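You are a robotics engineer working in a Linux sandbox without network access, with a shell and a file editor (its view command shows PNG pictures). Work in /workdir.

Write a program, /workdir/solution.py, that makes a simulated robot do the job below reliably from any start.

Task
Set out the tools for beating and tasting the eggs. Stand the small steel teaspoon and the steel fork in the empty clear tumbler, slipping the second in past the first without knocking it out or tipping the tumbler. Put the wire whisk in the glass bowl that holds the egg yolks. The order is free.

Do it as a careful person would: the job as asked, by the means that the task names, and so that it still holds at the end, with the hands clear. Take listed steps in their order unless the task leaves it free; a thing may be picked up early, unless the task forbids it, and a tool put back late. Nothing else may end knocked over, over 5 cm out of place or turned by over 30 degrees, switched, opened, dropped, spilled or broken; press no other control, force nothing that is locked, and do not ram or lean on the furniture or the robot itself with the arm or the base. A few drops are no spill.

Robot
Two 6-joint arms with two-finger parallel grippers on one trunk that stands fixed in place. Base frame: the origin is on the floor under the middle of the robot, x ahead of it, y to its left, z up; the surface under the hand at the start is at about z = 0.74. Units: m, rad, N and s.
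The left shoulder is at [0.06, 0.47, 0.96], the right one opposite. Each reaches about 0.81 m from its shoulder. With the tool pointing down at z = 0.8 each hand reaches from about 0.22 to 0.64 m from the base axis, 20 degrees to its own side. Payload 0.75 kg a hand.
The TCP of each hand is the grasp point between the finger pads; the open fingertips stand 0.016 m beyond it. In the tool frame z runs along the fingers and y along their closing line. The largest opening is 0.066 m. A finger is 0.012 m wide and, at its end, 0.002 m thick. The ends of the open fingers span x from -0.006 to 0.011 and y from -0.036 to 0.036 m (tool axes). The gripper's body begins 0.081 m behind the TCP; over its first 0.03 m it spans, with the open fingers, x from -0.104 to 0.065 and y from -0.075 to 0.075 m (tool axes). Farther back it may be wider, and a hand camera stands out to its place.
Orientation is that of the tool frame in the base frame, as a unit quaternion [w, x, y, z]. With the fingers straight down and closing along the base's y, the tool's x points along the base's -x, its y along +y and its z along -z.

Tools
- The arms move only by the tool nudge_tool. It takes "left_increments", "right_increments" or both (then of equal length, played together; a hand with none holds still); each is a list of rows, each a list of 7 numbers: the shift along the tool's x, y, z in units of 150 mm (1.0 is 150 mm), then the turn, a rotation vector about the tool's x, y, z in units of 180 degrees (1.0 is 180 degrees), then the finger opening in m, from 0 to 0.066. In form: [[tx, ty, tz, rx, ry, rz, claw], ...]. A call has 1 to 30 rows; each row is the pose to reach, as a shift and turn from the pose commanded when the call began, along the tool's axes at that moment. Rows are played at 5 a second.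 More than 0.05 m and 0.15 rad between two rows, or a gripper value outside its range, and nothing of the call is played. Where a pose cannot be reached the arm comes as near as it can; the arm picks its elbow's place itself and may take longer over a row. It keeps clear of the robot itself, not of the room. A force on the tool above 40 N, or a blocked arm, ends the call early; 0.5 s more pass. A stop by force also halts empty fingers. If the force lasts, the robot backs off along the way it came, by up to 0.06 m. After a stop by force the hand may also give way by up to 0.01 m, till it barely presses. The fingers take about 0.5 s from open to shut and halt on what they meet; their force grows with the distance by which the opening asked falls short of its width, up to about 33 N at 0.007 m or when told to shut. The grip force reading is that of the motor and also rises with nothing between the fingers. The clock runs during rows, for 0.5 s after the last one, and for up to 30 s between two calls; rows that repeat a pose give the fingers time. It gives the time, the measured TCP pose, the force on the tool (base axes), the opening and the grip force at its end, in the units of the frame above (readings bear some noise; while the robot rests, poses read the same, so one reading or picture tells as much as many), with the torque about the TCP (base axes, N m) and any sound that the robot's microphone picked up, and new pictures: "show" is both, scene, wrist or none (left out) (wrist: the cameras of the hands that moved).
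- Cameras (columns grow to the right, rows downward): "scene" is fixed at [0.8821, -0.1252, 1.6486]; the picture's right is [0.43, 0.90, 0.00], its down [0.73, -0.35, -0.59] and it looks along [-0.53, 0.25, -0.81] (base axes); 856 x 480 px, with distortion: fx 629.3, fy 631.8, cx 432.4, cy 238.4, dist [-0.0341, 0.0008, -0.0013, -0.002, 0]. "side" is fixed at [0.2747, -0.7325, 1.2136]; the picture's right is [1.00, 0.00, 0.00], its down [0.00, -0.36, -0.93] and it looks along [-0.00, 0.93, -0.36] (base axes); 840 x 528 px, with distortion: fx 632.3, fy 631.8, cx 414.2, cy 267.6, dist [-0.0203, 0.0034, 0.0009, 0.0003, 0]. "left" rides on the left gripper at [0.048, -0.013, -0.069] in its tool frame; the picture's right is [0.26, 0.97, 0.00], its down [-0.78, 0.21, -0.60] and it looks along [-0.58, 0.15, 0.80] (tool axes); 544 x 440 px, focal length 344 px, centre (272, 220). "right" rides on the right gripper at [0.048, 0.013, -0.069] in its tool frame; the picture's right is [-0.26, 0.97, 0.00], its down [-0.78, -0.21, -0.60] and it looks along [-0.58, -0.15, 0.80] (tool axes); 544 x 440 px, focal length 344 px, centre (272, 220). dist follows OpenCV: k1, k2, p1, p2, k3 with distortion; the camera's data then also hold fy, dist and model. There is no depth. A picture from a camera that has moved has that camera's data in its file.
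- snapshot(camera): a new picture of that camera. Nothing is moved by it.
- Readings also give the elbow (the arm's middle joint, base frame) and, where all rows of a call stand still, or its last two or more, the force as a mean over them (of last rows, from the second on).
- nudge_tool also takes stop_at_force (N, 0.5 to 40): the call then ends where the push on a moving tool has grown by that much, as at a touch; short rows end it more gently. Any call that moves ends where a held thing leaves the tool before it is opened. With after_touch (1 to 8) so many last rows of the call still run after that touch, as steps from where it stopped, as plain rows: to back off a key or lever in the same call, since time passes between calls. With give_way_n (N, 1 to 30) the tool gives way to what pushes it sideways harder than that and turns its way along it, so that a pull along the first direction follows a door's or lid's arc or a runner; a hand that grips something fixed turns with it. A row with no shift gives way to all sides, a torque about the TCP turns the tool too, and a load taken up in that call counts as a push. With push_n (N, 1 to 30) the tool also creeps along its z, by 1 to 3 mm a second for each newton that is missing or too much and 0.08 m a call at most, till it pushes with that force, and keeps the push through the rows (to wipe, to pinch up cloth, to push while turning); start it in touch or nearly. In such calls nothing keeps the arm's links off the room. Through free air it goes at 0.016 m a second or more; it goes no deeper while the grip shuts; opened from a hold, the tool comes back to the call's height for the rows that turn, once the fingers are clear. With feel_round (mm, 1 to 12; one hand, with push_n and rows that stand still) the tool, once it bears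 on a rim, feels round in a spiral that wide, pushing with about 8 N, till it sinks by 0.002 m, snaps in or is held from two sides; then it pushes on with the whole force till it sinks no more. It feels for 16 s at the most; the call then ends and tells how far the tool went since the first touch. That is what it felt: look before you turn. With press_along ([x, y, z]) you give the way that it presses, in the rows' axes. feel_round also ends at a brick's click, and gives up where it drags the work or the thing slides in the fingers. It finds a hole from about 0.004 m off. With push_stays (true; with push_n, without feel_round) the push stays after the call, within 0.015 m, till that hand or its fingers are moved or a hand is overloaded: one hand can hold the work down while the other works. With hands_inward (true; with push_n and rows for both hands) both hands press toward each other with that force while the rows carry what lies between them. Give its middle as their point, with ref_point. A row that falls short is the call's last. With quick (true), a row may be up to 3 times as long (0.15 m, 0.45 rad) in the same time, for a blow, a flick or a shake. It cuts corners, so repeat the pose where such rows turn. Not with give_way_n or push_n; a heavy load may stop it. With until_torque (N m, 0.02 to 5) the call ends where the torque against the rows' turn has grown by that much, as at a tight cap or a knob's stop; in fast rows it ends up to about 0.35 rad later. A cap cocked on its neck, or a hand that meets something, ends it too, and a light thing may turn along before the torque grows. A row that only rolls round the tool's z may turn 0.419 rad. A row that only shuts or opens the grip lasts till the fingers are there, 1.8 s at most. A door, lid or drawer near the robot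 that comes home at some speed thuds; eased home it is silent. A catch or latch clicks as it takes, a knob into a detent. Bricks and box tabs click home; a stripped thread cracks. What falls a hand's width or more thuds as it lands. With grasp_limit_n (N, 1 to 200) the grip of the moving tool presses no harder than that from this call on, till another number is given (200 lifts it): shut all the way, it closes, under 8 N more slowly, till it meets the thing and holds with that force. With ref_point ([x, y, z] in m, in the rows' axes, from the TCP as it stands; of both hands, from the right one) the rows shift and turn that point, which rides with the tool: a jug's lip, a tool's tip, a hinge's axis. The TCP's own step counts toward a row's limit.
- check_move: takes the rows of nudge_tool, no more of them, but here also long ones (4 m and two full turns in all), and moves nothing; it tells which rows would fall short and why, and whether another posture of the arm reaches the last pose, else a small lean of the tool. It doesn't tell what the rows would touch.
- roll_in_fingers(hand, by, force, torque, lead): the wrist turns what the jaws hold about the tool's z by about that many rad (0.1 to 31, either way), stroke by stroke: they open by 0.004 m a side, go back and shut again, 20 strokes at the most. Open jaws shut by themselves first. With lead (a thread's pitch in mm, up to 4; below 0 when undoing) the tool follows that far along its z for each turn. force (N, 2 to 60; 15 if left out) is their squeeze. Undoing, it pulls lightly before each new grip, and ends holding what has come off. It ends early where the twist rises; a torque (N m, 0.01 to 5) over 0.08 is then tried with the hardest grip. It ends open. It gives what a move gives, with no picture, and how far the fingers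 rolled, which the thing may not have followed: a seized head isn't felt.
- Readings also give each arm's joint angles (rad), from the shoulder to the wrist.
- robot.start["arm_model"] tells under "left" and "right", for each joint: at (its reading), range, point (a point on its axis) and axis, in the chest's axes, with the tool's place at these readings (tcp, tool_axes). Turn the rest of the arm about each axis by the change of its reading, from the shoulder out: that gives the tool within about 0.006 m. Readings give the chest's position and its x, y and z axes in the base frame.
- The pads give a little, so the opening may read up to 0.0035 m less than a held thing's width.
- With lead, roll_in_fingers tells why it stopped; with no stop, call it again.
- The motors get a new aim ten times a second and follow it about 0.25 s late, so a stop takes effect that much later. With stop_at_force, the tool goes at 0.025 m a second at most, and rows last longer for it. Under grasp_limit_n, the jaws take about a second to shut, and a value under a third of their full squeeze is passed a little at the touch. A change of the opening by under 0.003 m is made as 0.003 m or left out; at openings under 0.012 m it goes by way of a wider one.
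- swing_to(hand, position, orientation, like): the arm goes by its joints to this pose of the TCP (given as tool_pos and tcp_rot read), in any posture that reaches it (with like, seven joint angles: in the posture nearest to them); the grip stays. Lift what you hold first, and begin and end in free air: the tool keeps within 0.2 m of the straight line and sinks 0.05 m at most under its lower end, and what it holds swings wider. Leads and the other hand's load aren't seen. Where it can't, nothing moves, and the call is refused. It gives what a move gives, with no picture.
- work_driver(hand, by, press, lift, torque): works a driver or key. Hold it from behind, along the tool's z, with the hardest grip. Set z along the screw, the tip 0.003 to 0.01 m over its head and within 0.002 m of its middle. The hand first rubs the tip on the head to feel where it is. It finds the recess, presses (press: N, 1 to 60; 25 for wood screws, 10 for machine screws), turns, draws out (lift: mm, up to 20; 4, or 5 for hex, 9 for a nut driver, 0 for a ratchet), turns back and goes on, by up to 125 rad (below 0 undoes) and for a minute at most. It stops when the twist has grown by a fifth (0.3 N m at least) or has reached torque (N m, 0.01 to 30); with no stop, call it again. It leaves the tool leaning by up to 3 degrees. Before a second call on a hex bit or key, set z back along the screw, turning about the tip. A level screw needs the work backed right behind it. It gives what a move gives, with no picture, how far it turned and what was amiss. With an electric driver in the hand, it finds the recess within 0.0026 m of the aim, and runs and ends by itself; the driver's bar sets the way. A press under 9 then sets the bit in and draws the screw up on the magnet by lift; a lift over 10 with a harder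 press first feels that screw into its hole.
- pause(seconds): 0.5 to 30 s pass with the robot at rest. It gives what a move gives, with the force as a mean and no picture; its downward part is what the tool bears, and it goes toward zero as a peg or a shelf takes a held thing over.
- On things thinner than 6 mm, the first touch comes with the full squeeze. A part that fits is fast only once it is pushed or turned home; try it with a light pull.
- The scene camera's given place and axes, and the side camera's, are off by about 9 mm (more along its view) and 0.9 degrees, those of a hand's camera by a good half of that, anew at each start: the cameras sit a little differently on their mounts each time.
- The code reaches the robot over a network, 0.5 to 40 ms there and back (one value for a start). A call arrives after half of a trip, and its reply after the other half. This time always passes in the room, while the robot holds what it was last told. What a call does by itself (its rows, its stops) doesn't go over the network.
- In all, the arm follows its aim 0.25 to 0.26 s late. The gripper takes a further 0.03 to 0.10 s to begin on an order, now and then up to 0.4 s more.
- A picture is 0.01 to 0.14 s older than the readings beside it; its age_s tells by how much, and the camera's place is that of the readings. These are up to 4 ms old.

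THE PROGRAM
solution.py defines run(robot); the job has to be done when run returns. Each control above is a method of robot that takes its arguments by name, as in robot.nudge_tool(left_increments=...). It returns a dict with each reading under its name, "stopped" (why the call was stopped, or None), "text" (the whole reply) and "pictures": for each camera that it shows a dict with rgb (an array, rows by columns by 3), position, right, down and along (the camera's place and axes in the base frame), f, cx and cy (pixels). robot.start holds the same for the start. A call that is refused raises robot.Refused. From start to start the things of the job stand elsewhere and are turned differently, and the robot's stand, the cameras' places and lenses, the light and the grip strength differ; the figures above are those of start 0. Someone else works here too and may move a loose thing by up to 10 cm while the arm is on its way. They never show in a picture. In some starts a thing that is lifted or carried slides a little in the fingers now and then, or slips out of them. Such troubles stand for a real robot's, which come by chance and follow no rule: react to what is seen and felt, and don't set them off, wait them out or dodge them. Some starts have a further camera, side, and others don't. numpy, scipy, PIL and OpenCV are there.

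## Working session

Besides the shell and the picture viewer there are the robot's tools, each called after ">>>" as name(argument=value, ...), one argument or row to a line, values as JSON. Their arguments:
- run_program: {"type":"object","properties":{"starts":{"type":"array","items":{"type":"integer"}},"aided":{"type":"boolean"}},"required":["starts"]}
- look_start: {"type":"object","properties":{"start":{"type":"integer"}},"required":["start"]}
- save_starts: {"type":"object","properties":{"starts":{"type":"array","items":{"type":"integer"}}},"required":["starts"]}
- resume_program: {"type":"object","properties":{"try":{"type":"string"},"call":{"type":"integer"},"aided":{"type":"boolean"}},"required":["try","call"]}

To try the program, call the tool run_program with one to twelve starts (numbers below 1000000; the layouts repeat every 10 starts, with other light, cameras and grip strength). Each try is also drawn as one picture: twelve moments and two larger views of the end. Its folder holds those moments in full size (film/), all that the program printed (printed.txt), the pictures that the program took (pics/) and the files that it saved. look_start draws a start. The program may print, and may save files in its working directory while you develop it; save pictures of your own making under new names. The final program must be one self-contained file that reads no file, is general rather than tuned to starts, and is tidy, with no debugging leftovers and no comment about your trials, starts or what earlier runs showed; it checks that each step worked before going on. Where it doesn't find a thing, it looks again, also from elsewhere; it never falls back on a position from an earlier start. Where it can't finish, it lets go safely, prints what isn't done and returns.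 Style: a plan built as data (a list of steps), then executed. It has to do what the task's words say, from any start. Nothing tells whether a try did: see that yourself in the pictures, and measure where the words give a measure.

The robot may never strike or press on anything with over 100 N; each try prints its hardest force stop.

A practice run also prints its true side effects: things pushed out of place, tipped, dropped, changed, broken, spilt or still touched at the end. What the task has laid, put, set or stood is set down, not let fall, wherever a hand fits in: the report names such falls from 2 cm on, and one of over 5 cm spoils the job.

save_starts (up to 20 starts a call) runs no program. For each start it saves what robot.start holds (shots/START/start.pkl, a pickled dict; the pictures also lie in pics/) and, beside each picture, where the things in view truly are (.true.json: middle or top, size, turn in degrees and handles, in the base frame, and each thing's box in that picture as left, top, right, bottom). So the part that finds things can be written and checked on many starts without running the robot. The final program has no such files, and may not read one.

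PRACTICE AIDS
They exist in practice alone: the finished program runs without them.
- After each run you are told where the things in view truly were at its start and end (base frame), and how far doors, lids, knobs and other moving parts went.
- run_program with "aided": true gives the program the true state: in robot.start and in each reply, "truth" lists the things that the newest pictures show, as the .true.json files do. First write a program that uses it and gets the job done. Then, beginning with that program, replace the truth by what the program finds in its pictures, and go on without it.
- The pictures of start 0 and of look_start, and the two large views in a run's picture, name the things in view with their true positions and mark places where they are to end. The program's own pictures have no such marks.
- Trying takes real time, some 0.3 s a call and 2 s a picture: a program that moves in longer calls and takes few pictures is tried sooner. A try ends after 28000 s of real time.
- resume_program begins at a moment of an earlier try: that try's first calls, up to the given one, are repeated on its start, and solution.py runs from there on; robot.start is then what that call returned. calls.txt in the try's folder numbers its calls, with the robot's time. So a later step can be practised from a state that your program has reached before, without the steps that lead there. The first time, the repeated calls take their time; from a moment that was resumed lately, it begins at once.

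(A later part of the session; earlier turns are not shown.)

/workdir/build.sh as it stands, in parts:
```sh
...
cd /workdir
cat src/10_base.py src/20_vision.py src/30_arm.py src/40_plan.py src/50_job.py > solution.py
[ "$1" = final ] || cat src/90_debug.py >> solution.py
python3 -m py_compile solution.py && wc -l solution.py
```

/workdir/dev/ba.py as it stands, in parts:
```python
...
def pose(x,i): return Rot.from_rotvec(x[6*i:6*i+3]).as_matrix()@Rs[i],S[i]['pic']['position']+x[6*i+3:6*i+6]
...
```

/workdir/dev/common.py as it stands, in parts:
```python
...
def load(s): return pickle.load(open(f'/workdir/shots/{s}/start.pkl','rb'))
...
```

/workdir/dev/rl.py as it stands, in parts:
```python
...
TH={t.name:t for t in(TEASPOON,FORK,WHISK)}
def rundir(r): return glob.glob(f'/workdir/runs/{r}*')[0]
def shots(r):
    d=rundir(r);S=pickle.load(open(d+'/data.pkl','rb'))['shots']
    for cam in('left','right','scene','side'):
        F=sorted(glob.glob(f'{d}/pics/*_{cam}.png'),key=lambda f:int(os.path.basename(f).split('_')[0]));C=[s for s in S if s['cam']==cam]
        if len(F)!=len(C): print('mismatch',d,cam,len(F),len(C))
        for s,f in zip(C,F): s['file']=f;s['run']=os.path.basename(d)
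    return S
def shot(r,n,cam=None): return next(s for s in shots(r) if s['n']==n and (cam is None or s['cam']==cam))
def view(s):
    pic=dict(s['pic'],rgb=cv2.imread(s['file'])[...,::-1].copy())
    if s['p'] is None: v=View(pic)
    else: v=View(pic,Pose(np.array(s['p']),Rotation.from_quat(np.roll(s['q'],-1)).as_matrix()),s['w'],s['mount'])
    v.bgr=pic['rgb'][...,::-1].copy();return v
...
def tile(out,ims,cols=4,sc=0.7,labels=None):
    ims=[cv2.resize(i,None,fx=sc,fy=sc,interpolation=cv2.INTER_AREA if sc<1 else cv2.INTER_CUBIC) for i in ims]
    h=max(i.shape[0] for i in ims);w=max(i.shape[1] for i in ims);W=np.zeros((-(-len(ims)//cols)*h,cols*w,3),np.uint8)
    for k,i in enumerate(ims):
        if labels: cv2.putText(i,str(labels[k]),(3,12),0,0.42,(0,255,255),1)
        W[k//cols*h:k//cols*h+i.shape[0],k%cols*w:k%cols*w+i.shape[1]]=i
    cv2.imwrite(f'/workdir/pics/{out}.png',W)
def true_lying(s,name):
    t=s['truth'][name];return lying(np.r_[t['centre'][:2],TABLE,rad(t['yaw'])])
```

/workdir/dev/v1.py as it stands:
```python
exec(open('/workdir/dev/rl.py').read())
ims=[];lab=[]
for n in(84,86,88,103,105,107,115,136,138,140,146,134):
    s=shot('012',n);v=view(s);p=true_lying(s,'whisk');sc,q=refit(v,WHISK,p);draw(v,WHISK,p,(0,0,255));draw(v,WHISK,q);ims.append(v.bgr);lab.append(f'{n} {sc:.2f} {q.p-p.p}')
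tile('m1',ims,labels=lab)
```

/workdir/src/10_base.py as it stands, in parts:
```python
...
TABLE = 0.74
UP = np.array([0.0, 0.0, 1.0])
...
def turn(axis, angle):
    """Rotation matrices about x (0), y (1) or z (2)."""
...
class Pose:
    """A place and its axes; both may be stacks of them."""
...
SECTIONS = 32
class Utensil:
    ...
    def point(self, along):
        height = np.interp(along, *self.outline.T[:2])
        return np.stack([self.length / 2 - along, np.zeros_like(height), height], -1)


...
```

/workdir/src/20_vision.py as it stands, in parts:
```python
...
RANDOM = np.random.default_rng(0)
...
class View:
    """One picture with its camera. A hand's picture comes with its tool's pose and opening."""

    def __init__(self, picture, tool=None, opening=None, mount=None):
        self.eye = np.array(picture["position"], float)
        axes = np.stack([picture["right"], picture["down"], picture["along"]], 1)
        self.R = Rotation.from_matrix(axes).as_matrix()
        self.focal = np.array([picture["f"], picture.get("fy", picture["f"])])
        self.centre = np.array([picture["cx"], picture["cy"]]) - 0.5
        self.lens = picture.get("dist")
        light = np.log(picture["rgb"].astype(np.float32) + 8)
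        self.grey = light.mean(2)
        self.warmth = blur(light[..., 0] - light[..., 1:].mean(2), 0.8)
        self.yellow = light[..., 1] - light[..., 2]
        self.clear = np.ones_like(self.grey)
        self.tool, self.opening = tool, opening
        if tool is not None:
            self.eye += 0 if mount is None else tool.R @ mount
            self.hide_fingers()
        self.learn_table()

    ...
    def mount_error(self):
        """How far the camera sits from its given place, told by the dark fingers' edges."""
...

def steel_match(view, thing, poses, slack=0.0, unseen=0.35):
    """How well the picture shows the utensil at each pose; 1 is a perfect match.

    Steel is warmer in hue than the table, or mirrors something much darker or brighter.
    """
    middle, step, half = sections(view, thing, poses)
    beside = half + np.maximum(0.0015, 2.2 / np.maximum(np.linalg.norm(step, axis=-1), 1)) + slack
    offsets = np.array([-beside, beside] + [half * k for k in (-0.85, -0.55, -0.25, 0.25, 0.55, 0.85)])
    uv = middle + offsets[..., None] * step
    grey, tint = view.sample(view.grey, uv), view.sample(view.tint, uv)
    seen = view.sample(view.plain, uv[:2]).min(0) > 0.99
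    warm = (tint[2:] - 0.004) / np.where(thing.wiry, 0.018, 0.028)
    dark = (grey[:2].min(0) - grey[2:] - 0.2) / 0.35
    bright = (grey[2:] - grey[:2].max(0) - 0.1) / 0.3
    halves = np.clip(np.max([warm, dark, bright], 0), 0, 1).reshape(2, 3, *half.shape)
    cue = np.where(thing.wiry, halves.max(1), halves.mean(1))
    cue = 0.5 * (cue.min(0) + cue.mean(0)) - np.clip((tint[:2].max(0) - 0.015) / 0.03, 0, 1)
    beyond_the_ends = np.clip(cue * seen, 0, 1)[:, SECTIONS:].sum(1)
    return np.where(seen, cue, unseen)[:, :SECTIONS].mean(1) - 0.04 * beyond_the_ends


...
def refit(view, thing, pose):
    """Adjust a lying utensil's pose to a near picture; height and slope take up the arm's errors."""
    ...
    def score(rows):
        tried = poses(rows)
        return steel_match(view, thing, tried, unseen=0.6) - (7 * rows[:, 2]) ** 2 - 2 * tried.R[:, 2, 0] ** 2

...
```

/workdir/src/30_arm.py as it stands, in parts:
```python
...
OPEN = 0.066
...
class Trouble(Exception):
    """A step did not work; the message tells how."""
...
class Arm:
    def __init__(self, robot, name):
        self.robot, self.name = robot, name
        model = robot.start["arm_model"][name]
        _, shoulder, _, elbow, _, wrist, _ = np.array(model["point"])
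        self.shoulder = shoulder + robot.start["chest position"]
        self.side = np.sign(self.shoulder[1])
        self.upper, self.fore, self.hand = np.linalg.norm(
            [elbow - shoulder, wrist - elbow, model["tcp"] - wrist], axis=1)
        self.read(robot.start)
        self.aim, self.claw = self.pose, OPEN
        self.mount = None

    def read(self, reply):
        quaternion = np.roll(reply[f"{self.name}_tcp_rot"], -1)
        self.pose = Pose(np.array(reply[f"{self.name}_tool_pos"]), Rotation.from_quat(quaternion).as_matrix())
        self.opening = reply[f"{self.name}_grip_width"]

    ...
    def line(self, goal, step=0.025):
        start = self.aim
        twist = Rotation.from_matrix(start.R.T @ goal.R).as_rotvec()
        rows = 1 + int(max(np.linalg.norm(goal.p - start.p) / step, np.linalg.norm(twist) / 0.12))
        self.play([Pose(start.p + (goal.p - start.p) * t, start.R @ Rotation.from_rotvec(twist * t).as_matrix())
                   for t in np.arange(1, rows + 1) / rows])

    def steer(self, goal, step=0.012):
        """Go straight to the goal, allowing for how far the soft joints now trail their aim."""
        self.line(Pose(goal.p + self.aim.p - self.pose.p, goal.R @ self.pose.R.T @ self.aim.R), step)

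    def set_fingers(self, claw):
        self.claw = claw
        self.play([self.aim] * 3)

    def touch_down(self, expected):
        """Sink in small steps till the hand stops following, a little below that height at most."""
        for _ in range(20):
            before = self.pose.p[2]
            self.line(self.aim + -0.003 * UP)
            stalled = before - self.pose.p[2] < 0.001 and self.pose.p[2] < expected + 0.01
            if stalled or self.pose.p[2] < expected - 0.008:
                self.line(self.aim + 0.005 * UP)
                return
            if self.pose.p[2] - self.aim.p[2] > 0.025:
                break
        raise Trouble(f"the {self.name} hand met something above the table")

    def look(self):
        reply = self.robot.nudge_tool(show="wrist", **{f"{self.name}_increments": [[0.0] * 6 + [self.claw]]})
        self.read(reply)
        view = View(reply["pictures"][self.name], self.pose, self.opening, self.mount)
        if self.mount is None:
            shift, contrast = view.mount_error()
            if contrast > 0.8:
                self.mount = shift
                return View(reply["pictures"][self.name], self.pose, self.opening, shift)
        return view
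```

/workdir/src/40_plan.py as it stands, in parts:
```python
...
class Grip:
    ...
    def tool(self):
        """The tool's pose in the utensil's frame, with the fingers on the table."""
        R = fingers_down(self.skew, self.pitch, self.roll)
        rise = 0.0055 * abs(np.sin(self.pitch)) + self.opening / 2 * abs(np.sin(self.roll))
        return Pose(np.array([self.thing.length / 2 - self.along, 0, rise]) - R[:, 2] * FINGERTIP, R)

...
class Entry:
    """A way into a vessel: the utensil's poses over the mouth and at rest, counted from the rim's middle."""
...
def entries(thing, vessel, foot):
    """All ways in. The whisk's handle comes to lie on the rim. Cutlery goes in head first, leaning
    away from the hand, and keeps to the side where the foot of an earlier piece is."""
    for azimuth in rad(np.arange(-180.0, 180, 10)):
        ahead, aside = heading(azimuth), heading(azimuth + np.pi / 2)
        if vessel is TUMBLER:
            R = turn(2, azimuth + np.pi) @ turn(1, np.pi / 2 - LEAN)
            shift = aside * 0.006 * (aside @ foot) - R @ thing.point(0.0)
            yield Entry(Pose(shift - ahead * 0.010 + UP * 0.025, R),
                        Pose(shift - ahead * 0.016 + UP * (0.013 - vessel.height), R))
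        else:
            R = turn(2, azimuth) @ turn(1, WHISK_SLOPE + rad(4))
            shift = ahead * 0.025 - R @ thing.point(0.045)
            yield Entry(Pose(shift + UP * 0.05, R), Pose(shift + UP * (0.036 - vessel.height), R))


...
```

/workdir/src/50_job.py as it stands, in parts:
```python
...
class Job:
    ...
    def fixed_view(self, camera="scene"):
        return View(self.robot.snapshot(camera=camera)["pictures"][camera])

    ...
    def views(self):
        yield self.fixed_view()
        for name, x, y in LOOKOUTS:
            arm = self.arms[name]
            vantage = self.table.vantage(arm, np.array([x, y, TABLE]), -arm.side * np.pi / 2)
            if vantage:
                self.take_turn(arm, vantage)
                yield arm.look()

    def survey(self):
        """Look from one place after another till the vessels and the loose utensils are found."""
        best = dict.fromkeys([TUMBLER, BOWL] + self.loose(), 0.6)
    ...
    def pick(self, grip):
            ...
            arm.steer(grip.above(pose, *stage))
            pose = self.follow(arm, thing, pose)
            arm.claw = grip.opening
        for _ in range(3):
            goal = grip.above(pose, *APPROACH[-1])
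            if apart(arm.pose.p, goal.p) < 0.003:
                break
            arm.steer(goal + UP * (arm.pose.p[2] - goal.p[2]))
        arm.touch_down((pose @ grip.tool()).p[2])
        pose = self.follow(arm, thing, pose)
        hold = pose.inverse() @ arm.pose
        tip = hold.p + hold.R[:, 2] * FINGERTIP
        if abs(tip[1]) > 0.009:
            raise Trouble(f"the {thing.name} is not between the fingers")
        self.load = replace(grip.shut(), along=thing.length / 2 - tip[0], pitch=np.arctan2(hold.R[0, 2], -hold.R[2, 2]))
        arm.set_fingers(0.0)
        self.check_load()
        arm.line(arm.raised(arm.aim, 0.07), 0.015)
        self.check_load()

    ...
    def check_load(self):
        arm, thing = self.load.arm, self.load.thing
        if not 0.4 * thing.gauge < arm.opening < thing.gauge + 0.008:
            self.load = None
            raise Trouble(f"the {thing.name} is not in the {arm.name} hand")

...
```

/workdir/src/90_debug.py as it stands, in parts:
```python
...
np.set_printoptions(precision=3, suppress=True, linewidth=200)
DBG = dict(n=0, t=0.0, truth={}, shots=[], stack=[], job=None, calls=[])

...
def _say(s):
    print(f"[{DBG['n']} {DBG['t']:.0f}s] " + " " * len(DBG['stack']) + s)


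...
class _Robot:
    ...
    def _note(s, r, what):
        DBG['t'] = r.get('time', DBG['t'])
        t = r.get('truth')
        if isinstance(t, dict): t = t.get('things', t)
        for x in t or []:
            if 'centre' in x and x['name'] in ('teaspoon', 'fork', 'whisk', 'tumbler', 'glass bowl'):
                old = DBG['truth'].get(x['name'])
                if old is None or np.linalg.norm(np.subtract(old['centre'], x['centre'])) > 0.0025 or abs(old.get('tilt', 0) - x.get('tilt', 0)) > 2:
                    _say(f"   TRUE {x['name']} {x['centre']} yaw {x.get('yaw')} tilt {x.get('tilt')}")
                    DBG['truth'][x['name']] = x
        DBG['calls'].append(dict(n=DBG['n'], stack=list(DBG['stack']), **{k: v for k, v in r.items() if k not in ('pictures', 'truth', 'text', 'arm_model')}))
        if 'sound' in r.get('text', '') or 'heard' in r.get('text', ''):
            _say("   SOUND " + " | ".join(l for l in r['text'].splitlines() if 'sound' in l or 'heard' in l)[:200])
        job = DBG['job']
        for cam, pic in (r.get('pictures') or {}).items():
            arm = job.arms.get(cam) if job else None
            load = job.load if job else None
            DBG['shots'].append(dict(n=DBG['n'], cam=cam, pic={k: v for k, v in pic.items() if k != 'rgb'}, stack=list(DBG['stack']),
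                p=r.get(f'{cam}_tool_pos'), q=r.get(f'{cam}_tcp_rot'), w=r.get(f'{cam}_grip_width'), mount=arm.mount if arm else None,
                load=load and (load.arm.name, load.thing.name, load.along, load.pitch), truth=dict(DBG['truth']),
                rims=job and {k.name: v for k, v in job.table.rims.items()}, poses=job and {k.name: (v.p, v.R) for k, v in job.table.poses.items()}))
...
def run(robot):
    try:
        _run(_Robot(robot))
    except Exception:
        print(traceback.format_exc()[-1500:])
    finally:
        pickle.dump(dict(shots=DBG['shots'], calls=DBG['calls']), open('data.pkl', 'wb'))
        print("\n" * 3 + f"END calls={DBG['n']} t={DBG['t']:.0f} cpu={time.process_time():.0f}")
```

View /workdir/pics/m1.png

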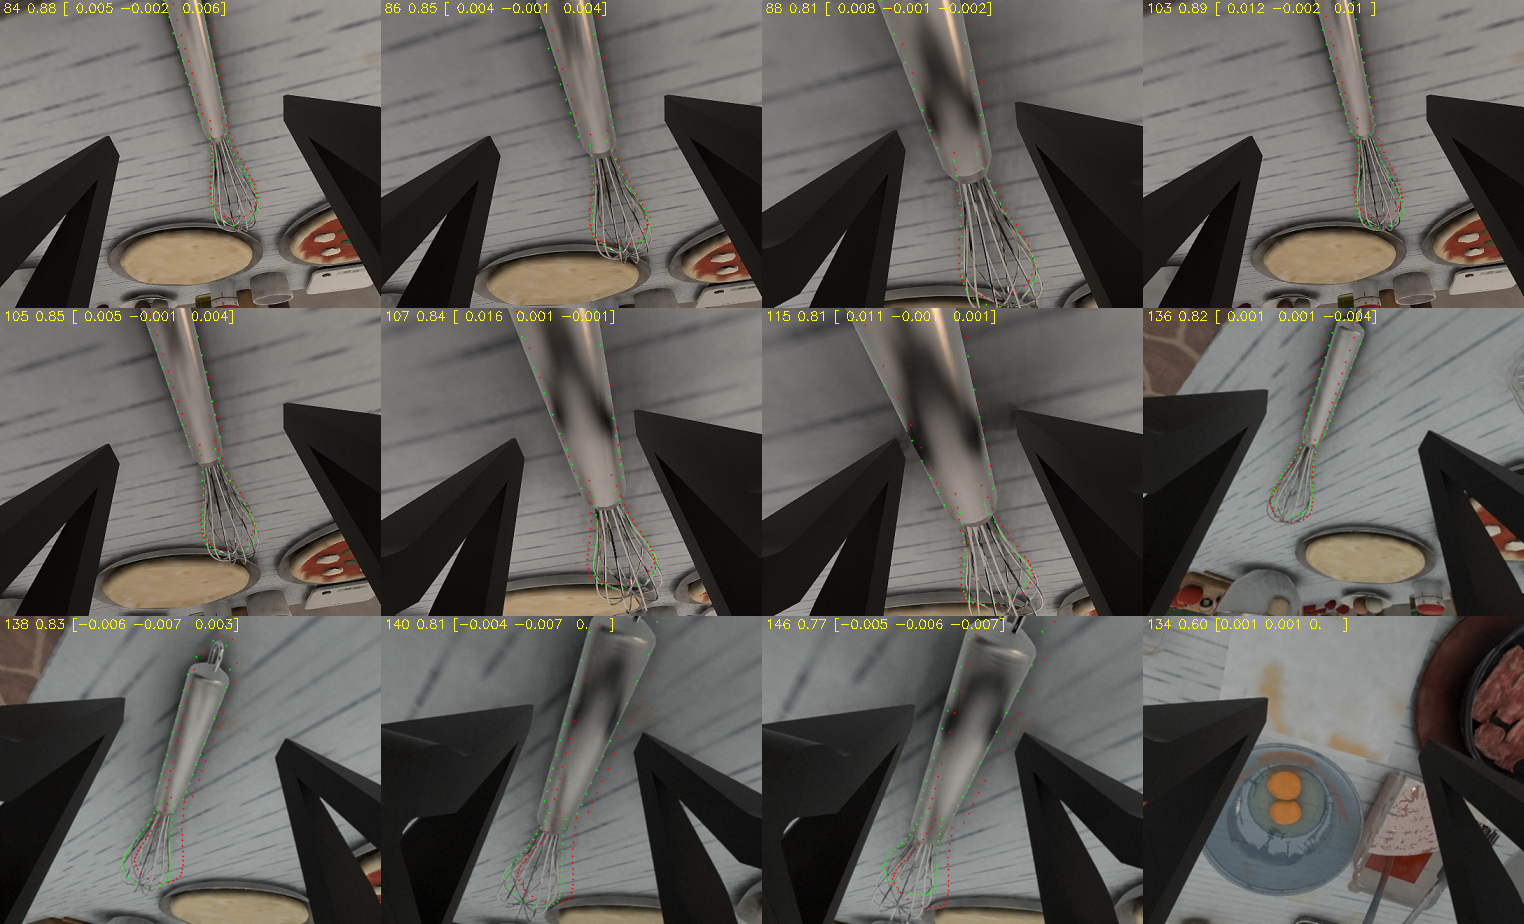

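```bash
cd /workdir; cat > dev/v2.py <<'E'
exec(open('/workdir/dev/rl.py').read())
C=pickle.load(open(rundir(sys.argv[1])+'/data.pkl','rb'))['calls']
print([k for k in C[5] if not k.startswith(('left','right'))])
for a in sys.argv[2:]:
    h,lo,hi=a.split(',')
    for c in C[int(lo):int(hi)+1]:
        if h+'_tool_pos' in c: print(c['n'],c[h+'_tool_pos'],c[h+'_ft_force'],c[h+'_grip_width'])
    print()
E
python3 dev/v2.py 012 right,13,22 right,88,97 right,119,128 left,140,146
cat > dev/v3.py <<'E'
exec(open('/workdir/dev/rl.py').read())
r=sys.argv[1];S=[s for s in shots(r) if s['cam']!='scene' and s['stack'] and s['stack'][-1] in sys.argv[2].split(',')]
tile('m1',[view(s).bgr for s in S],cols=6,sc=0.5,labels=[s['n'] for s in S])
E
python3 dev/v3.py 012 sight,deliver
```

```text
['n', 'stack', 'stopped', 'time', 'chest position', 'chest axes']
13 [0.3299, 0.0031, 0.7742] [-10.3, -18.0, 4.8] 0.033
14 [0.3295, 0.0032, 0.7719] [-9.2, -18.2, 5.4] 0.033
15 [0.3299, 0.0031, 0.769] [-9.4, -15.0, 5.1] 0.033
16 [0.3301, 0.0036, 0.7666] [-7.8, -14.6, 4.4] 0.033
17 [0.3298, 0.0032, 0.7622] [-10.8, -17.2, 4.4] 0.033
18 [0.33, 0.0035, 0.7597] [-10.0, -14.6, 5.7] 0.033
19 [0.3306, 0.0045, 0.7581] [-3.2, -6.7, 5.3] 0.033
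20 [0.3305, 0.0046, 0.7571] [-4.6, -9.4, 8.5] 0.033
21 [0.3307, 0.0047, 0.7571] [-5.9, -12.1, 12.1] 0.0326
22 [0.3308, 0.0047, 0.757] [-5.0, -10.4, 7.4] 0.0326

88 [0.323, -0.1705, 0.7723] [-9.5, -9.3, 5.9] 0.0451
89 [0.3233, -0.1702, 0.7695] [-9.0, -10.1, 6.0] 0.0451
90 [0.3233, -0.1701, 0.7665] [-8.9, -11.2, 5.0] 0.0451
91 [0.3236, -0.1695, 0.7643] [-7.3, -9.1, 5.6] 0.0451
92 [0.3238, -0.1693, 0.7608] [-8.0, -8.9, 6.6] 0.0451
93 [0.3241, -0.1693, 0.7576] [-9.4, -9.1, 7.5] 0.0451
94 [0.3243, -0.1692, 0.7576] [-9.6, -9.6, 12.4] 0.0454
95 [0.3244, -0.169, 0.7575] [-12.9, -12.0, 19.8] 0.0457
96 [0.3246, -0.1688, 0.7575] [-15.3, -14.3, 27.5] 0.0461
97 [0.3246, -0.1692, 0.7575] [-1.3, -2.3, 4.0] 0.0454

119 [0.3234, -0.0972, 0.7773] [-6.1, -12.9, 5.3] 0.0179
120 [0.3237, -0.0972, 0.7739] [-7.5, -13.4, 5.0] 0.0179
121 [0.3235, -0.0968, 0.7706] [-7.0, -13.4, 5.1] 0.0179
122 [0.3234, -0.0966, 0.7684] [-7.6, -14.0, 4.8] 0.0179
123 [0.3243, -0.0956, 0.7664] [-3.8, -7.7, 5.4] 0.0179
124 [0.3242, -0.0959, 0.7627] [-5.2, -8.3, 4.7] 0.0179
125 [0.3238, -0.0965, 0.7606] [-8.2, -13.3, 6.4] 0.0179
126 [0.3246, -0.0955, 0.7589] [-7.3, -11.3, 6.9] 0.0179
127 [0.325, -0.0951, 0.7589] [-7.2, -10.7, 12.0] 0.0179
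128 [0.3251, -0.095, 0.7589] [-3.7, -7.1, 6.8] 0.0179

140 [0.2982, -0.0574, 0.7707] [-7.0, 13.7, 4.9] 0.0451
141 [0.2988, -0.056, 0.7661] [4.8, -12.3, 1.0] 0.0451
142 [0.299, -0.0557, 0.7645] [4.3, -12.0, 1.4] 0.0451
143 [0.2992, -0.0566, 0.7645] [1.7, -6.4, 3.7] 0.0451
144 [0.2994, -0.0571, 0.764] [1.7, -4.3, 4.8] 0.0451
145 [0.2994, -0.0565, 0.7636] [3.9, -8.7, -0.7] 0.0451
146 [0.2992, -0.0559, 0.7633] [0.3, -2.2, 0.1] 0.0451
```

View /workdir/pics/m1.png

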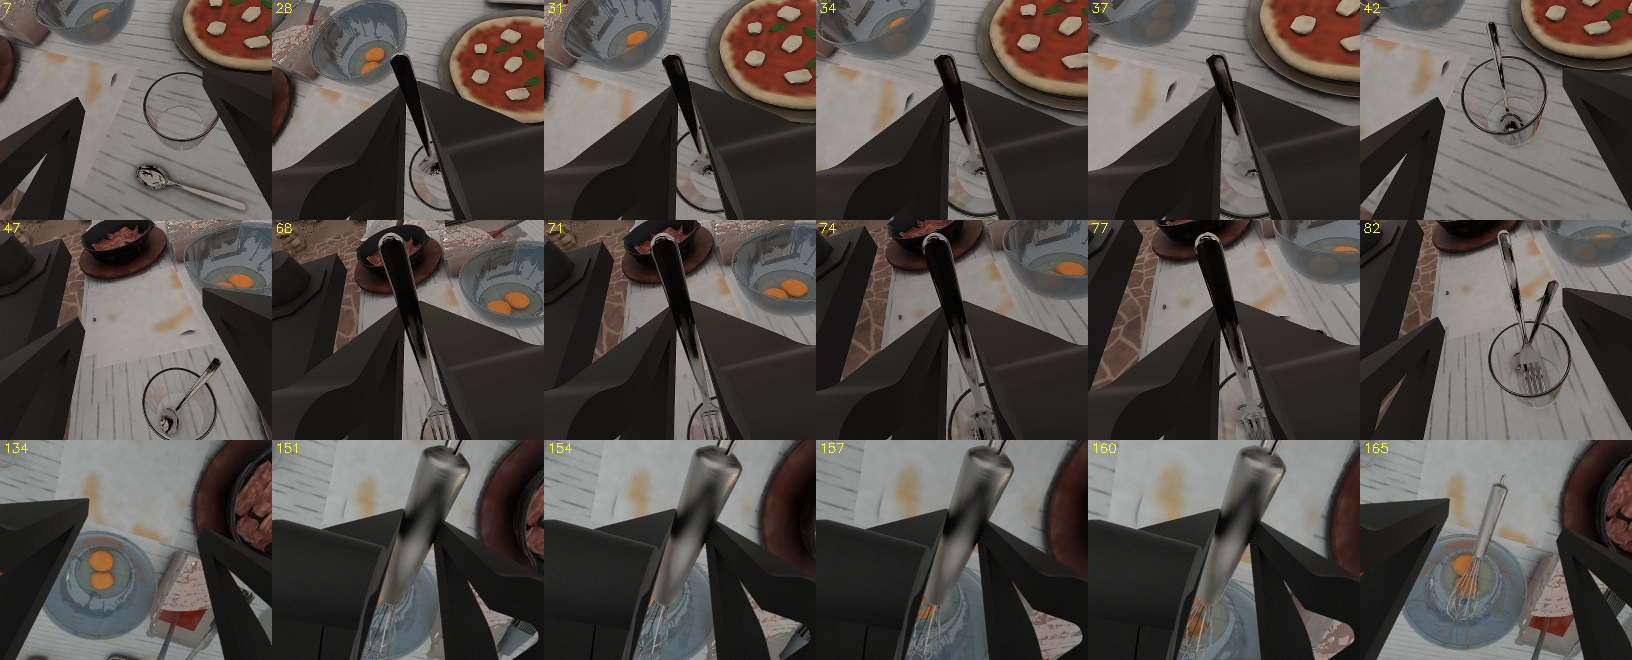

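```bash
cd /workdir; python3 - <<'E'
p='src/20_vision.py';s=open(p).read()
s=s.replace("def steel_match(view, thing, poses, slack=0.0, unseen=0.35):","def steel_match(view, thing, poses, slack=0.0, hidden_weight=1.0):")
s=s.replace("""    return np.where(seen, cue, unseen)[:, :SECTIONS].mean(1) - 0.04 * beyond_the_ends""",
"""    cue, weight = np.where(seen, cue, 0.35)[:, :SECTIONS], np.where(seen, 1, hidden_weight)[:, :SECTIONS]
    return np.average(cue, 1, weight) - 0.04 * beyond_the_ends""")
s=s.replace("""        return steel_match(view, thing, tried, unseen=0.6) - (7 * rows[:, 2]) ** 2 - 2 * tried.R[:, 2, 0] ** 2""",
"""        doubt = (8 * (tried.p[:, 2] - TABLE)) ** 2 + 2 * tried.R[:, 2, 0] ** 2 + 20 * (rows[:, :3] ** 2).sum(1)
        return steel_match(view, thing, tried, hidden_weight=0.05) - doubt""")
open(p,'w').write(s)

p='src/30_arm.py';s=open(p).read()
a=s.index('    def touch_down')
s=s[:a]+'''    def touch_down(self, expected):
        """Sink in small steps till the hand stops following, which should be near that height."""
        free_lag = 0.009
        while self.pose.p[2] > expected - 0.02:
            before = self.pose.p[2]
            self.line(self.aim + UP * -0.0025)
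            lag = self.pose.p[2] - self.aim.p[2]
            if before - self.pose.p[2] > 0.0015:
                free_lag = max(lag, 0.004)
            elif lag > free_lag + 0.004:
                self.line(self.aim + UP * (lag - free_lag))
                break
        if abs(self.pose.p[2] - expected) > 0.02:
            raise Trouble(f"the {self.name} hand did not meet the table where it should")

    def look(self):
        reply = self.robot.nudge_tool(show="wrist", **{f"{self.name}_increments": [[0.0] * 6 + [self.claw]]})
        self.read(reply)
        self.calibrate(reply["pictures"][self.name])
        return View(reply["pictures"][self.name], self.pose, self.opening, self.mount)

    def calibrate(self, picture):
        """Keep the camera's place as told by the clearest picture of the open fingers so far."""
        if self.contrast < 0.9 and self.opening > OPEN - 0.005:
            shift, contrast = View(picture, self.pose, self.opening).mount_error()
            if contrast > self.contrast:
                self.mount, self.contrast = shift, contrast
'''
s=s.replace("        self.mount = None\n","        self.mount, self.contrast = np.zeros(3), 0.6\n        self.calibrate(robot.start[\"pictures\"][name])\n")
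open(p,'w').write(s)
p='src/20_vision.py';s=open(p).read()
s=s.replace("opening=None, mount=None):","opening=None, mount=np.zeros(3)):").replace("self.eye += 0 if mount is None else tool.R @ mount","self.eye += tool.R @ mount")
open(p,'w').write(s)

p='src/40_plan.py';s=open(p).read()
a=s.index("            shift = aside * 0.006");b=s.index("        else:\n            R = turn(2, azimuth) @")
s=s[:a]+'''            shift = aside * 0.006 * (aside @ foot) - ahead * 0.003 - R @ thing.point(0.02)
            yield Entry(Pose(shift + UP * 0.042, R), Pose(shift + UP * (0.028 - vessel.height), R))
'''+s[b:]
open(p,'w').write(s)

p='src/50_job.py';s=open(p).read()
s=s.replace("        arm.touch_down((pose @ grip.tool()).p[2])","        arm.touch_down(TABLE + grip.tool().p[2])")
s=s.replace("""        arm.set_fingers(0.0)
        self.check_load()
""","""        arm.set_fingers(0.0)
        self.check_load()
        arm.look()
""")
s=s.replace("""        self.check_load()
        arm.steer(tool + UP * 0.018)""","""        self.check_load()
        arm.look()
        arm.steer(tool + UP * 0.018)""")
s=s.replace("""            arm.look()
            self.fixed_view()
""","""            arm.look()
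            if depth == 0:
                self.fixed_view()
""")
open(p,'w').write(s)

p='src/90_debug.py';s=open(p).read()
s=s.replace('''    print(f"[{DBG['n']} {DBG['t']:.0f}s] " + " " * len(DBG['stack']) + s)''','''    DBG['log'].append(f"[{DBG['n']} {DBG['t']:.0f}s] " + " " * len(DBG['stack']) + s)


_print = print
def print(*a):
    _say("PRINT " + " ".join(map(str, a))); _print(f"[{DBG['n']}]", " ".join(map(str, a))[:130])''')
s=s.replace("calls=[])","calls=[], log=[])")
s=s.replace("print(traceback.format_exc()[-1500:])","_print(traceback.format_exc()[-900:])")
s=s.replace('''        print("\\n" * 3 + f"END''','''        open('trace.txt', 'w').write("\\n".join(DBG['log']) + "\\n")
        _print(f"END''')
s=s.replace("if 'sound' in r.get('text', '') or 'heard' in r.get('text', ''):","if any(w in r.get('text', '') for w in ('sound', 'heard', 'thud', 'microphone')):")
s=s.replace("if 'sound' in l or 'heard' in l)","if any(w in l for w in ('sound', 'heard', 'thud', 'microphone')))")
open(p,'w').write(s)
E
./build.sh; python3 dev/v1.py; python3 - <<'E'
exec(open('/workdir/dev/rl.py').read())
for name,ns in(('whisk',(84,86,88,103,105,107,115,136,138,140,146)),('teaspoon',(9,11,13,23)),('fork',(49,51,53,63))):
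  for n in ns:
    s=shot('012',n);v=view(s);p=true_lying(s,name);o=''
    for k in range(3):
        sc,q=refit(v,TH[name],p+RANDOM.normal(size=3)*0.004);o+=f' | {sc:.2f} {((q.p-p.p)*1000).round()} {np.degrees(q.R[2,0]):.0f}'
    print(name,n,o)
E
```

```text
1124 solution.py
whisk 84  | 0.92 [ 5. -2.  8.] 4 | 0.92 [ 4. -2.  7.] 0 | 0.93 [ 5. -2.  7.] 5
whisk 86  | 0.93 [ 8. -1.  3.] -1 | 0.93 [ 4. -1.  2.] -1 | 0.92 [ 2. -1.  6.] 3
whisk 88  | 0.92 [ 8. -1. -2.] 3 | 0.92 [ 8. -1. -2.] 3 | 0.89 [-3. -0.  6.] 2
whisk 103  | 0.92 [ 2. -2. 10.] 4 | 0.93 [ 2. -2. 20.] 1 | 0.92 [ 2. -2. 12.] 3
whisk 105  | 0.93 [ 6. -1.  4.] 4 | 0.91 [-5. -0. 13.] 3 | 0.92 [ 5. -1.  8.] 4
whisk 107  | 0.93 [15.  1.  0.] 0 | 0.93 [16.  1. -0.] 1 | 0.94 [16.  1. -0.] 1
whisk 115  | 0.87 [-2.  1.  7.] 0 | 0.90 [13. -1.  2.] -0 | 0.89 [11. -0.  3.] 1
Traceback (most recent call last):
  File "/workdir/dev/v1.py", line 4, in <module>
    s=shot('012',n);v=view(s);p=true_lying(s,'whisk');sc,q=refit(v,WHISK,p);draw(v,WHISK,p,(0,0,255));draw(v,WHISK,q);ims.append(v.bgr);lab.append(f'{n} {sc:.2f} {q.p-p.p}')
                      ~~~~^^^
  File "<string>", line 17, in view
  File "<string>", line 179, in __init__
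ValueError: matmul: Input operand 1 does not have enough dimensions (has 0, gufunc core with signature (n?,k),(k,m?)->(n?,m?) requires 1)
Traceback (most recent call last):
  File "<stdin>", line 4, in <module>
  File "<string>", line 17, in view
  File "<string>", line 179, in __init__
ValueError: matmul: Input operand 1 does not have enough dimensions (has 0, gufunc core with signature (n?,k),(k,m?)->(n?,m?) requires 1)
```

>>> run_program(
  starts=[1,2,3,4,5],
  aided=true,
)

```text
start 1: the program ran to its end; ended at 373 s after 200 calls; force stops 0; side effects: none; picture: runs/013_start1/film.png
truly, at the start (base frame, m): teaspoon middle [0.4, -0.1, 0.747], turned 0.0 degrees; tumbler top [0.389, 0.024, 0.752], turned 137.0 degrees; fork middle [0.321, -0.182, 0.751], turned -177.0 degrees; whisk middle [0.396, -0.36, 0.767], turned -100.0 degrees; glass bowl middle [0.583, 0.221, 0.783], turned 0.0 degrees; tumbler middle [0.389, 0.024, 0.786], turned 137.0 degrees; clean paper towel middle [0.378, 0.205, 0.74], its own corners [[0.264, 0.09, 0.74], [0.492, 0.09, 0.74], [0.492, 0.32, 0.74], [0.264, 0.32, 0.74]], 100% lying open; stained paper towel middle [0.358, 0.238, 0.741], its own corners [[0.233, 0.123, 0.74], [0.483, 0.125, 0.741], [0.482, 0.353, 0.74], [0.23, 0.351, 0.74]], 100% lying open; egg yolk middle [0.557, 0.21, 0.749]; piece of mozzarella middle [0.594, -0.025, 0.754], turned 167.0 degrees; piece of mozzarella middle [0.573, -0.091, 0.754], turned 114.0 degrees; egg yolk middle [0.599, 0.222, 0.749]; cling film middle [0.537, 0.411, 0.817], turned -7.0 degrees; basil leaf middle [0.604, -0.109, 0.752], turned 140.0 degrees; piece of mozzarella middle [0.659, -0.009, 0.754], turned 3.0 degrees; piece of mozzarella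 middle [0.634, -0.073, 0.754], turned 160.0 degrees
truly, at the end (base frame, m): teaspoon middle [0.402, 0.051, 0.816], turned -162.0 degrees; tumbler top [0.389, 0.024, 0.752], turned 137.0 degrees; fork middle [0.392, 0.055, 0.83], turned -97.0 degrees; whisk middle [0.529, 0.229, 0.823], turned -5.0 degrees; glass bowl middle [0.583, 0.221, 0.783], turned 0.0 degrees; cast-iron skillet middle [0.36, 0.57, 0.783], turned 73.0 degrees; bacon rasher middle [0.318, 0.5, 0.765]; bacon rasher middle [0.347, 0.536, 0.765]; bacon rasher middle [0.33, 0.457, 0.764]; bacon rasher middle [0.361, 0.575, 0.764]; bacon rasher middle [0.4, 0.475, 0.765]; round wooden board middle [0.345, 0.508, 0.748], turned 20.0 degrees; cling film middle [0.537, 0.411, 0.817], turned -7.0 degrees; basting brush middle [0.639, 0.443, 0.837], turned -11.0 degrees; sauce tub middle [0.571, 0.407, 0.785], turned -7.0 degrees; stained paper towel middle [0.358, 0.238, 0.741], its own corners [[0.233, 0.123, 0.74], [0.483, 0.125, 0.741], [0.482, 0.353, 0.74], [0.23, 0.351, 0.74]], 100% lying open
[33] teaspoon: the teaspoon is no longer there
END calls=200 t=373 cpu=86

start 2: the program ran to its end; ended at 540 s after 308 calls; force stops 6, the hardest at 42 N; side effects: none; picture: runs/013_start2/film.png
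truly, at the start (base frame, m): teaspoon middle [0.3, -0.101, 0.747], turned 103.0 degrees; tumbler top [0.342, 0.064, 0.752], turned -62.0 degrees; fork middle [0.356, -0.217, 0.751], turned 90.0 degrees; whisk middle [0.29, -0.331, 0.767], turned -86.0 degrees; glass bowl middle [0.583, 0.271, 0.783], turned 0.0 degrees; tumbler middle [0.342, 0.064, 0.786], turned -62.0 degrees; burnt crumb middle [0.256, 0.27, 0.743], turned 95.0 degrees; piece of mozzarella middle [0.573, -0.041, 0.754], turned 114.0 degrees; clean paper towel middle [0.378, 0.255, 0.74], its own corners [[0.264, 0.14, 0.74], [0.492, 0.14, 0.74], [0.492, 0.37, 0.74], [0.264, 0.37, 0.74]], 100% lying open; piece of mozzarella middle [0.62, -0.091, 0.754], turned 71.0 degrees; basil leaf middle [0.604, -0.059, 0.752], turned 140.0 degrees; stained paper towel middle [0.358, 0.288, 0.741], its own corners [[0.233, 0.173, 0.74], [0.483, 0.175, 0.741], [0.482, 0.403, 0.74], [0.23, 0.401, 0.74]], 100% lying open; plain pizza base middle [0.64, -0.33, 0.75], turned 80.0 degrees; pizza pan middle [0.64, -0.33, 0.747], turned 0.0 degrees; piece of mozzarella middle [0.634, -0.023, 0.754], turned 160.0 degrees; piece of mozzarella middle [0.594, 0.025, 0.754], turned 167.0 degrees
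truly, at the end (base frame, m): teaspoon middle [0.363, 0.087, 0.816], turned -167.0 degrees; tumbler top [0.35, 0.061, 0.752], turned -84.0 degrees; fork middle [0.353, 0.092, 0.83], turned -96.0 degrees; whisk middle [0.287, -0.424, 0.767], turned -86.0 degrees; glass bowl middle [0.583, 0.271, 0.783], turned 0.0 degrees; cast-iron skillet middle [0.36, 0.62, 0.783], turned 73.0 degrees; bacon rasher middle [0.318, 0.55, 0.765]; bacon rasher middle [0.33, 0.507, 0.764]; bacon rasher middle [0.347, 0.586, 0.765]; bacon rasher middle [0.4, 0.525, 0.765]; round wooden board middle [0.345, 0.558, 0.748], turned 20.0 degrees; bacon rasher middle [0.361, 0.625, 0.764]; cling film middle [0.537, 0.461, 0.817], turned -7.0 degrees; basting brush middle [0.639, 0.493, 0.837], turned -11.0 degrees; sauce tub middle [0.571, 0.457, 0.785], turned -7.0 degrees; stained paper towel middle [0.358, 0.288, 0.741], its own corners [[0.233, 0.173, 0.74], [0.483, 0.175, 0.741], [0.482, 0.403, 0.74], [0.23, 0.401, 0.74]], 100% lying open
[123] fork: the right arm was stopped: stopped in row 1 (right hand): the force on the tool passed its limit at 40 N (the readings are f
[201] whisk: the right arm was stopped: stopped in row 1 (right hand): the force on the tool passed its limit at 40 N (the readings are 
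[216] whisk: the right arm was stopped: stopped in row 1 (right hand): the force on the tool passed its limit at 40 N (the readings are 
[232] whisk: the right arm was stopped: stopped in row 1 (right hand): the force on the tool passed its limit at 40 N (the readings are 
[248] whisk: the right arm was stopped: stopped in row 1 (right hand): the force on the tool passed its limit at 42 N (the readings are 
[263] whisk: the right arm was stopped: stopped in row 1 (right hand): the force on the tool passed its limit at 40 N (the readings are 
[307] whisk: the whisk does not lie as expected
END calls=308 t=540 cpu=132

start 3: the program ran to its end; ended at 230 s after 150 calls; force stops 0; side effects: none; picture: runs/013_start3/film.png
truly, at the start (base frame, m): teaspoon middle [0.32, -0.009, 0.747], turned -2.0 degrees; tumbler top [0.287, 0.132, 0.752], turned 169.0 degrees; fork middle [0.352, -0.078, 0.751], turned -15.0 degrees; whisk middle [0.345, -0.273, 0.767], turned 30.0 degrees; glass bowl middle [0.583, 0.321, 0.783], turned 0.0 degrees; tumbler middle [0.287, 0.132, 0.786], turned 169.0 degrees; clean paper towel middle [0.378, 0.305, 0.74], its own corners [[0.264, 0.19, 0.74], [0.492, 0.19, 0.74], [0.492, 0.42, 0.74], [0.264, 0.42, 0.74]], 100% lying open; burnt crumb middle [0.256, 0.32, 0.743], turned 95.0 degrees; stained paper towel middle [0.358, 0.338, 0.741], its own corners [[0.233, 0.223, 0.74], [0.483, 0.225, 0.741], [0.482, 0.453, 0.74], [0.23, 0.451, 0.74]], 100% lying open; piece of mozzarella middle [0.573, 0.009, 0.754], turned 114.0 degrees; basil leaf middle [0.604, -0.009, 0.752], turned 140.0 degrees; piece of mozzarella middle [0.62, -0.041, 0.754], turned 71.0 degrees; piece of mozzarella middle [0.594, 0.075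, 0.754], turned 167.0 degrees; egg yolk middle [0.557, 0.31, 0.749]; piece of mozzarella middle [0.634, 0.027, 0.754], turned 160.0 degrees; margherita pizza middle [0.64, 0.025, 0.75], turned 40.0 degrees
truly, at the end (base frame, m): teaspoon middle [0.316, 0.132, 0.815], turned -129.0 degrees; tumbler top [0.287, 0.132, 0.752], turned 169.0 degrees; fork middle [0.318, 0.126, 0.83], turned 170.0 degrees; whisk middle [0.532, 0.323, 0.827], turned -1.0 degrees; glass bowl middle [0.583, 0.321, 0.783], turned 0.0 degrees; bacon rasher middle [0.33, 0.557, 0.764]; bacon rasher middle [0.318, 0.6, 0.765]; cast-iron skillet middle [0.36, 0.67, 0.783], turned 73.0 degrees; bacon rasher middle [0.4, 0.575, 0.765]; cling film middle [0.537, 0.511, 0.817], turned -7.0 degrees; bacon rasher middle [0.347, 0.636, 0.765]; round wooden board middle [0.345, 0.608, 0.748], turned 20.0 degrees; bacon rasher middle [0.361, 0.675, 0.764]; basting brush middle [0.639, 0.543, 0.837], turned -11.0 degrees; stained paper towel middle [0.358, 0.338, 0.741], its own corners [[0.233, 0.223, 0.74], [0.483, 0.225, 0.741], [0.482, 0.453, 0.74], [0.23, 0.451, 0.74]], 100% lying open; clean paper towel middle [0.378, 0.305, 0.74], its own corners [[0.264, 0.19, 0.74], [0.492, 0.19, 0.74], [0.492, 0.42, 0.74], [0.264, 0.42, 0.74]], 100% lying open
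END calls=150 t=230 cpu=37

start 4: the program ran to its end; ended at 348 s after 213 calls; force stops 0; side effects: none; picture: runs/013_start4/film.png
truly, at the start (base frame, m): teaspoon middle [0.295, -0.004, 0.747], turned -136.0 degrees; tumbler top [0.41, 0.031, 0.752], turned 86.0 degrees; fork middle [0.319, -0.126, 0.751], turned 13.0 degrees; whisk middle [0.32, -0.31, 0.766], turned -19.0 degrees; glass bowl middle [0.583, 0.271, 0.783], turned 0.0 degrees; tumbler middle [0.41, 0.031, 0.786], turned 86.0 degrees; clean paper towel middle [0.378, 0.255, 0.74], its own corners [[0.264, 0.14, 0.74], [0.492, 0.14, 0.74], [0.492, 0.37, 0.74], [0.264, 0.37, 0.74]], 100% lying open; stained paper towel middle [0.358, 0.288, 0.741], its own corners [[0.233, 0.173, 0.74], [0.483, 0.175, 0.741], [0.482, 0.403, 0.74], [0.23, 0.401, 0.74]], 100% lying open; piece of mozzarella middle [0.594, 0.025, 0.754], turned 167.0 degrees; egg yolk middle [0.557, 0.26, 0.749]; piece of mozzarella middle [0.573, -0.041, 0.754], turned 114.0 degrees; basil leaf middle [0.604, -0.059, 0.752], turned 140.0 degrees; egg yolk middle [0.599, 0.272, 0.749]; piece of mozzarella middle [0.634, -0.023, 0.754], turned 160.0 degrees; piece of mozzarella middle [0.659, 0.041, 0.754], turned 3.0 degrees; margherita pizza middle [0.64, -0.025, 0.75], turned 40.0 degrees
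truly, at the end (base frame, m): teaspoon middle [0.428, 0.053, 0.815], turned 176.0 degrees; tumbler top [0.41, 0.031, 0.752], turned 86.0 degrees; fork middle [0.415, 0.062, 0.831], turned -102.0 degrees; whisk middle [0.534, 0.271, 0.827], turned 0.0 degrees; glass bowl middle [0.585, 0.271, 0.783], turned 0.0 degrees; cast-iron skillet middle [0.36, 0.62, 0.783], turned 73.0 degrees; bacon rasher middle [0.318, 0.55, 0.765]; bacon rasher middle [0.33, 0.507, 0.764]; bacon rasher middle [0.347, 0.586, 0.765]; bacon rasher middle [0.4, 0.525, 0.765]; round wooden board middle [0.345, 0.558, 0.748], turned 20.0 degrees; bacon rasher middle [0.361, 0.625, 0.764]; cling film middle [0.537, 0.461, 0.817], turned -7.0 degrees; basting brush middle [0.639, 0.493, 0.837], turned -11.0 degrees; sauce tub middle [0.571, 0.457, 0.785], turned -7.0 degrees; stained paper towel middle [0.358, 0.288, 0.741], its own corners [[0.233, 0.173, 0.74], [0.483, 0.175, 0.741], [0.482, 0.403, 0.74], [0.23, 0.401, 0.74]], 100% lying open
END calls=213 t=348 cpu=77

start 5: the program ran to its end; ended at 300 s after 195 calls; force stops 1, the hardest at 40 N; side effects: none; picture: runs/013_start5/film.png
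truly, at the start (base frame, m): teaspoon middle [0.419, -0.021, 0.747], turned 111.0 degrees; tumbler top [0.319, 0.069, 0.752], turned 171.0 degrees; fork middle [0.353, -0.142, 0.751], turned -171.0 degrees; whisk middle [0.36, -0.22, 0.767], turned 0.0 degrees; glass bowl middle [0.583, 0.271, 0.783], turned 0.0 degrees; tumbler middle [0.319, 0.069, 0.786], turned 171.0 degrees; clean paper towel middle [0.378, 0.255, 0.74], its own corners [[0.264, 0.14, 0.74], [0.492, 0.14, 0.74], [0.492, 0.37, 0.74], [0.264, 0.37, 0.74]], 100% lying open; burnt crumb middle [0.256, 0.27, 0.743], turned 95.0 degrees; stained paper towel middle [0.358, 0.288, 0.741], its own corners [[0.233, 0.173, 0.74], [0.483, 0.175, 0.741], [0.482, 0.403, 0.74], [0.23, 0.401, 0.74]], 100% lying open; piece of mozzarella middle [0.594, 0.025, 0.754], turned 167.0 degrees; egg yolk middle [0.557, 0.26, 0.749]; piece of mozzarella middle [0.573, -0.041, 0.754], turned 114.0 degrees; egg yolk middle [0.599, 0.272, 0.749]; basil leaf middle [0.604, -0.059, 0.752], turned 140.0 degrees; piece of mozzarella middle [0.634, -0.023, 0.754], turned 160.0 degrees; piece of mozzarella middle [0.659, 0.041, 0.754], turned 3.0 degrees
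truly, at the end (base frame, m): teaspoon middle [0.336, 0.054, 0.821], turned 129.0 degrees; tumbler top [0.323, 0.084, 0.752], turned 154.0 degrees; fork middle [0.306, 0.14, 0.857], turned -78.0 degrees; whisk middle [0.531, 0.264, 0.825], turned 4.0 degrees; glass bowl middle [0.583, 0.271, 0.783], turned 0.0 degrees; cast-iron skillet middle [0.36, 0.62, 0.783], turned 73.0 degrees; bacon rasher middle [0.33, 0.507, 0.764]; bacon rasher middle [0.318, 0.55, 0.765]; bacon rasher middle [0.347, 0.586, 0.765]; bacon rasher middle [0.4, 0.525, 0.765]; round wooden board middle [0.345, 0.558, 0.748], turned 20.0 degrees; cling film middle [0.537, 0.461, 0.817], turned -7.0 degrees; bacon rasher middle [0.361, 0.625, 0.764]; basting brush middle [0.639, 0.493, 0.837], turned -11.0 degrees; sauce tub middle [0.571, 0.457, 0.785], turned -7.0 degrees; stained paper towel middle [0.358, 0.288, 0.741], its own corners [[0.233, 0.173, 0.74], [0.483, 0.175, 0.741], [0.482, 0.403, 0.74], [0.23, 0.401, 0.74]], 100% lying open
[77] fork: the right arm was stopped: stopped in row 1 (right hand): the force on the tool passed its limit at 40 N (the readings are f
END calls=195 t=300 cpu=51
```

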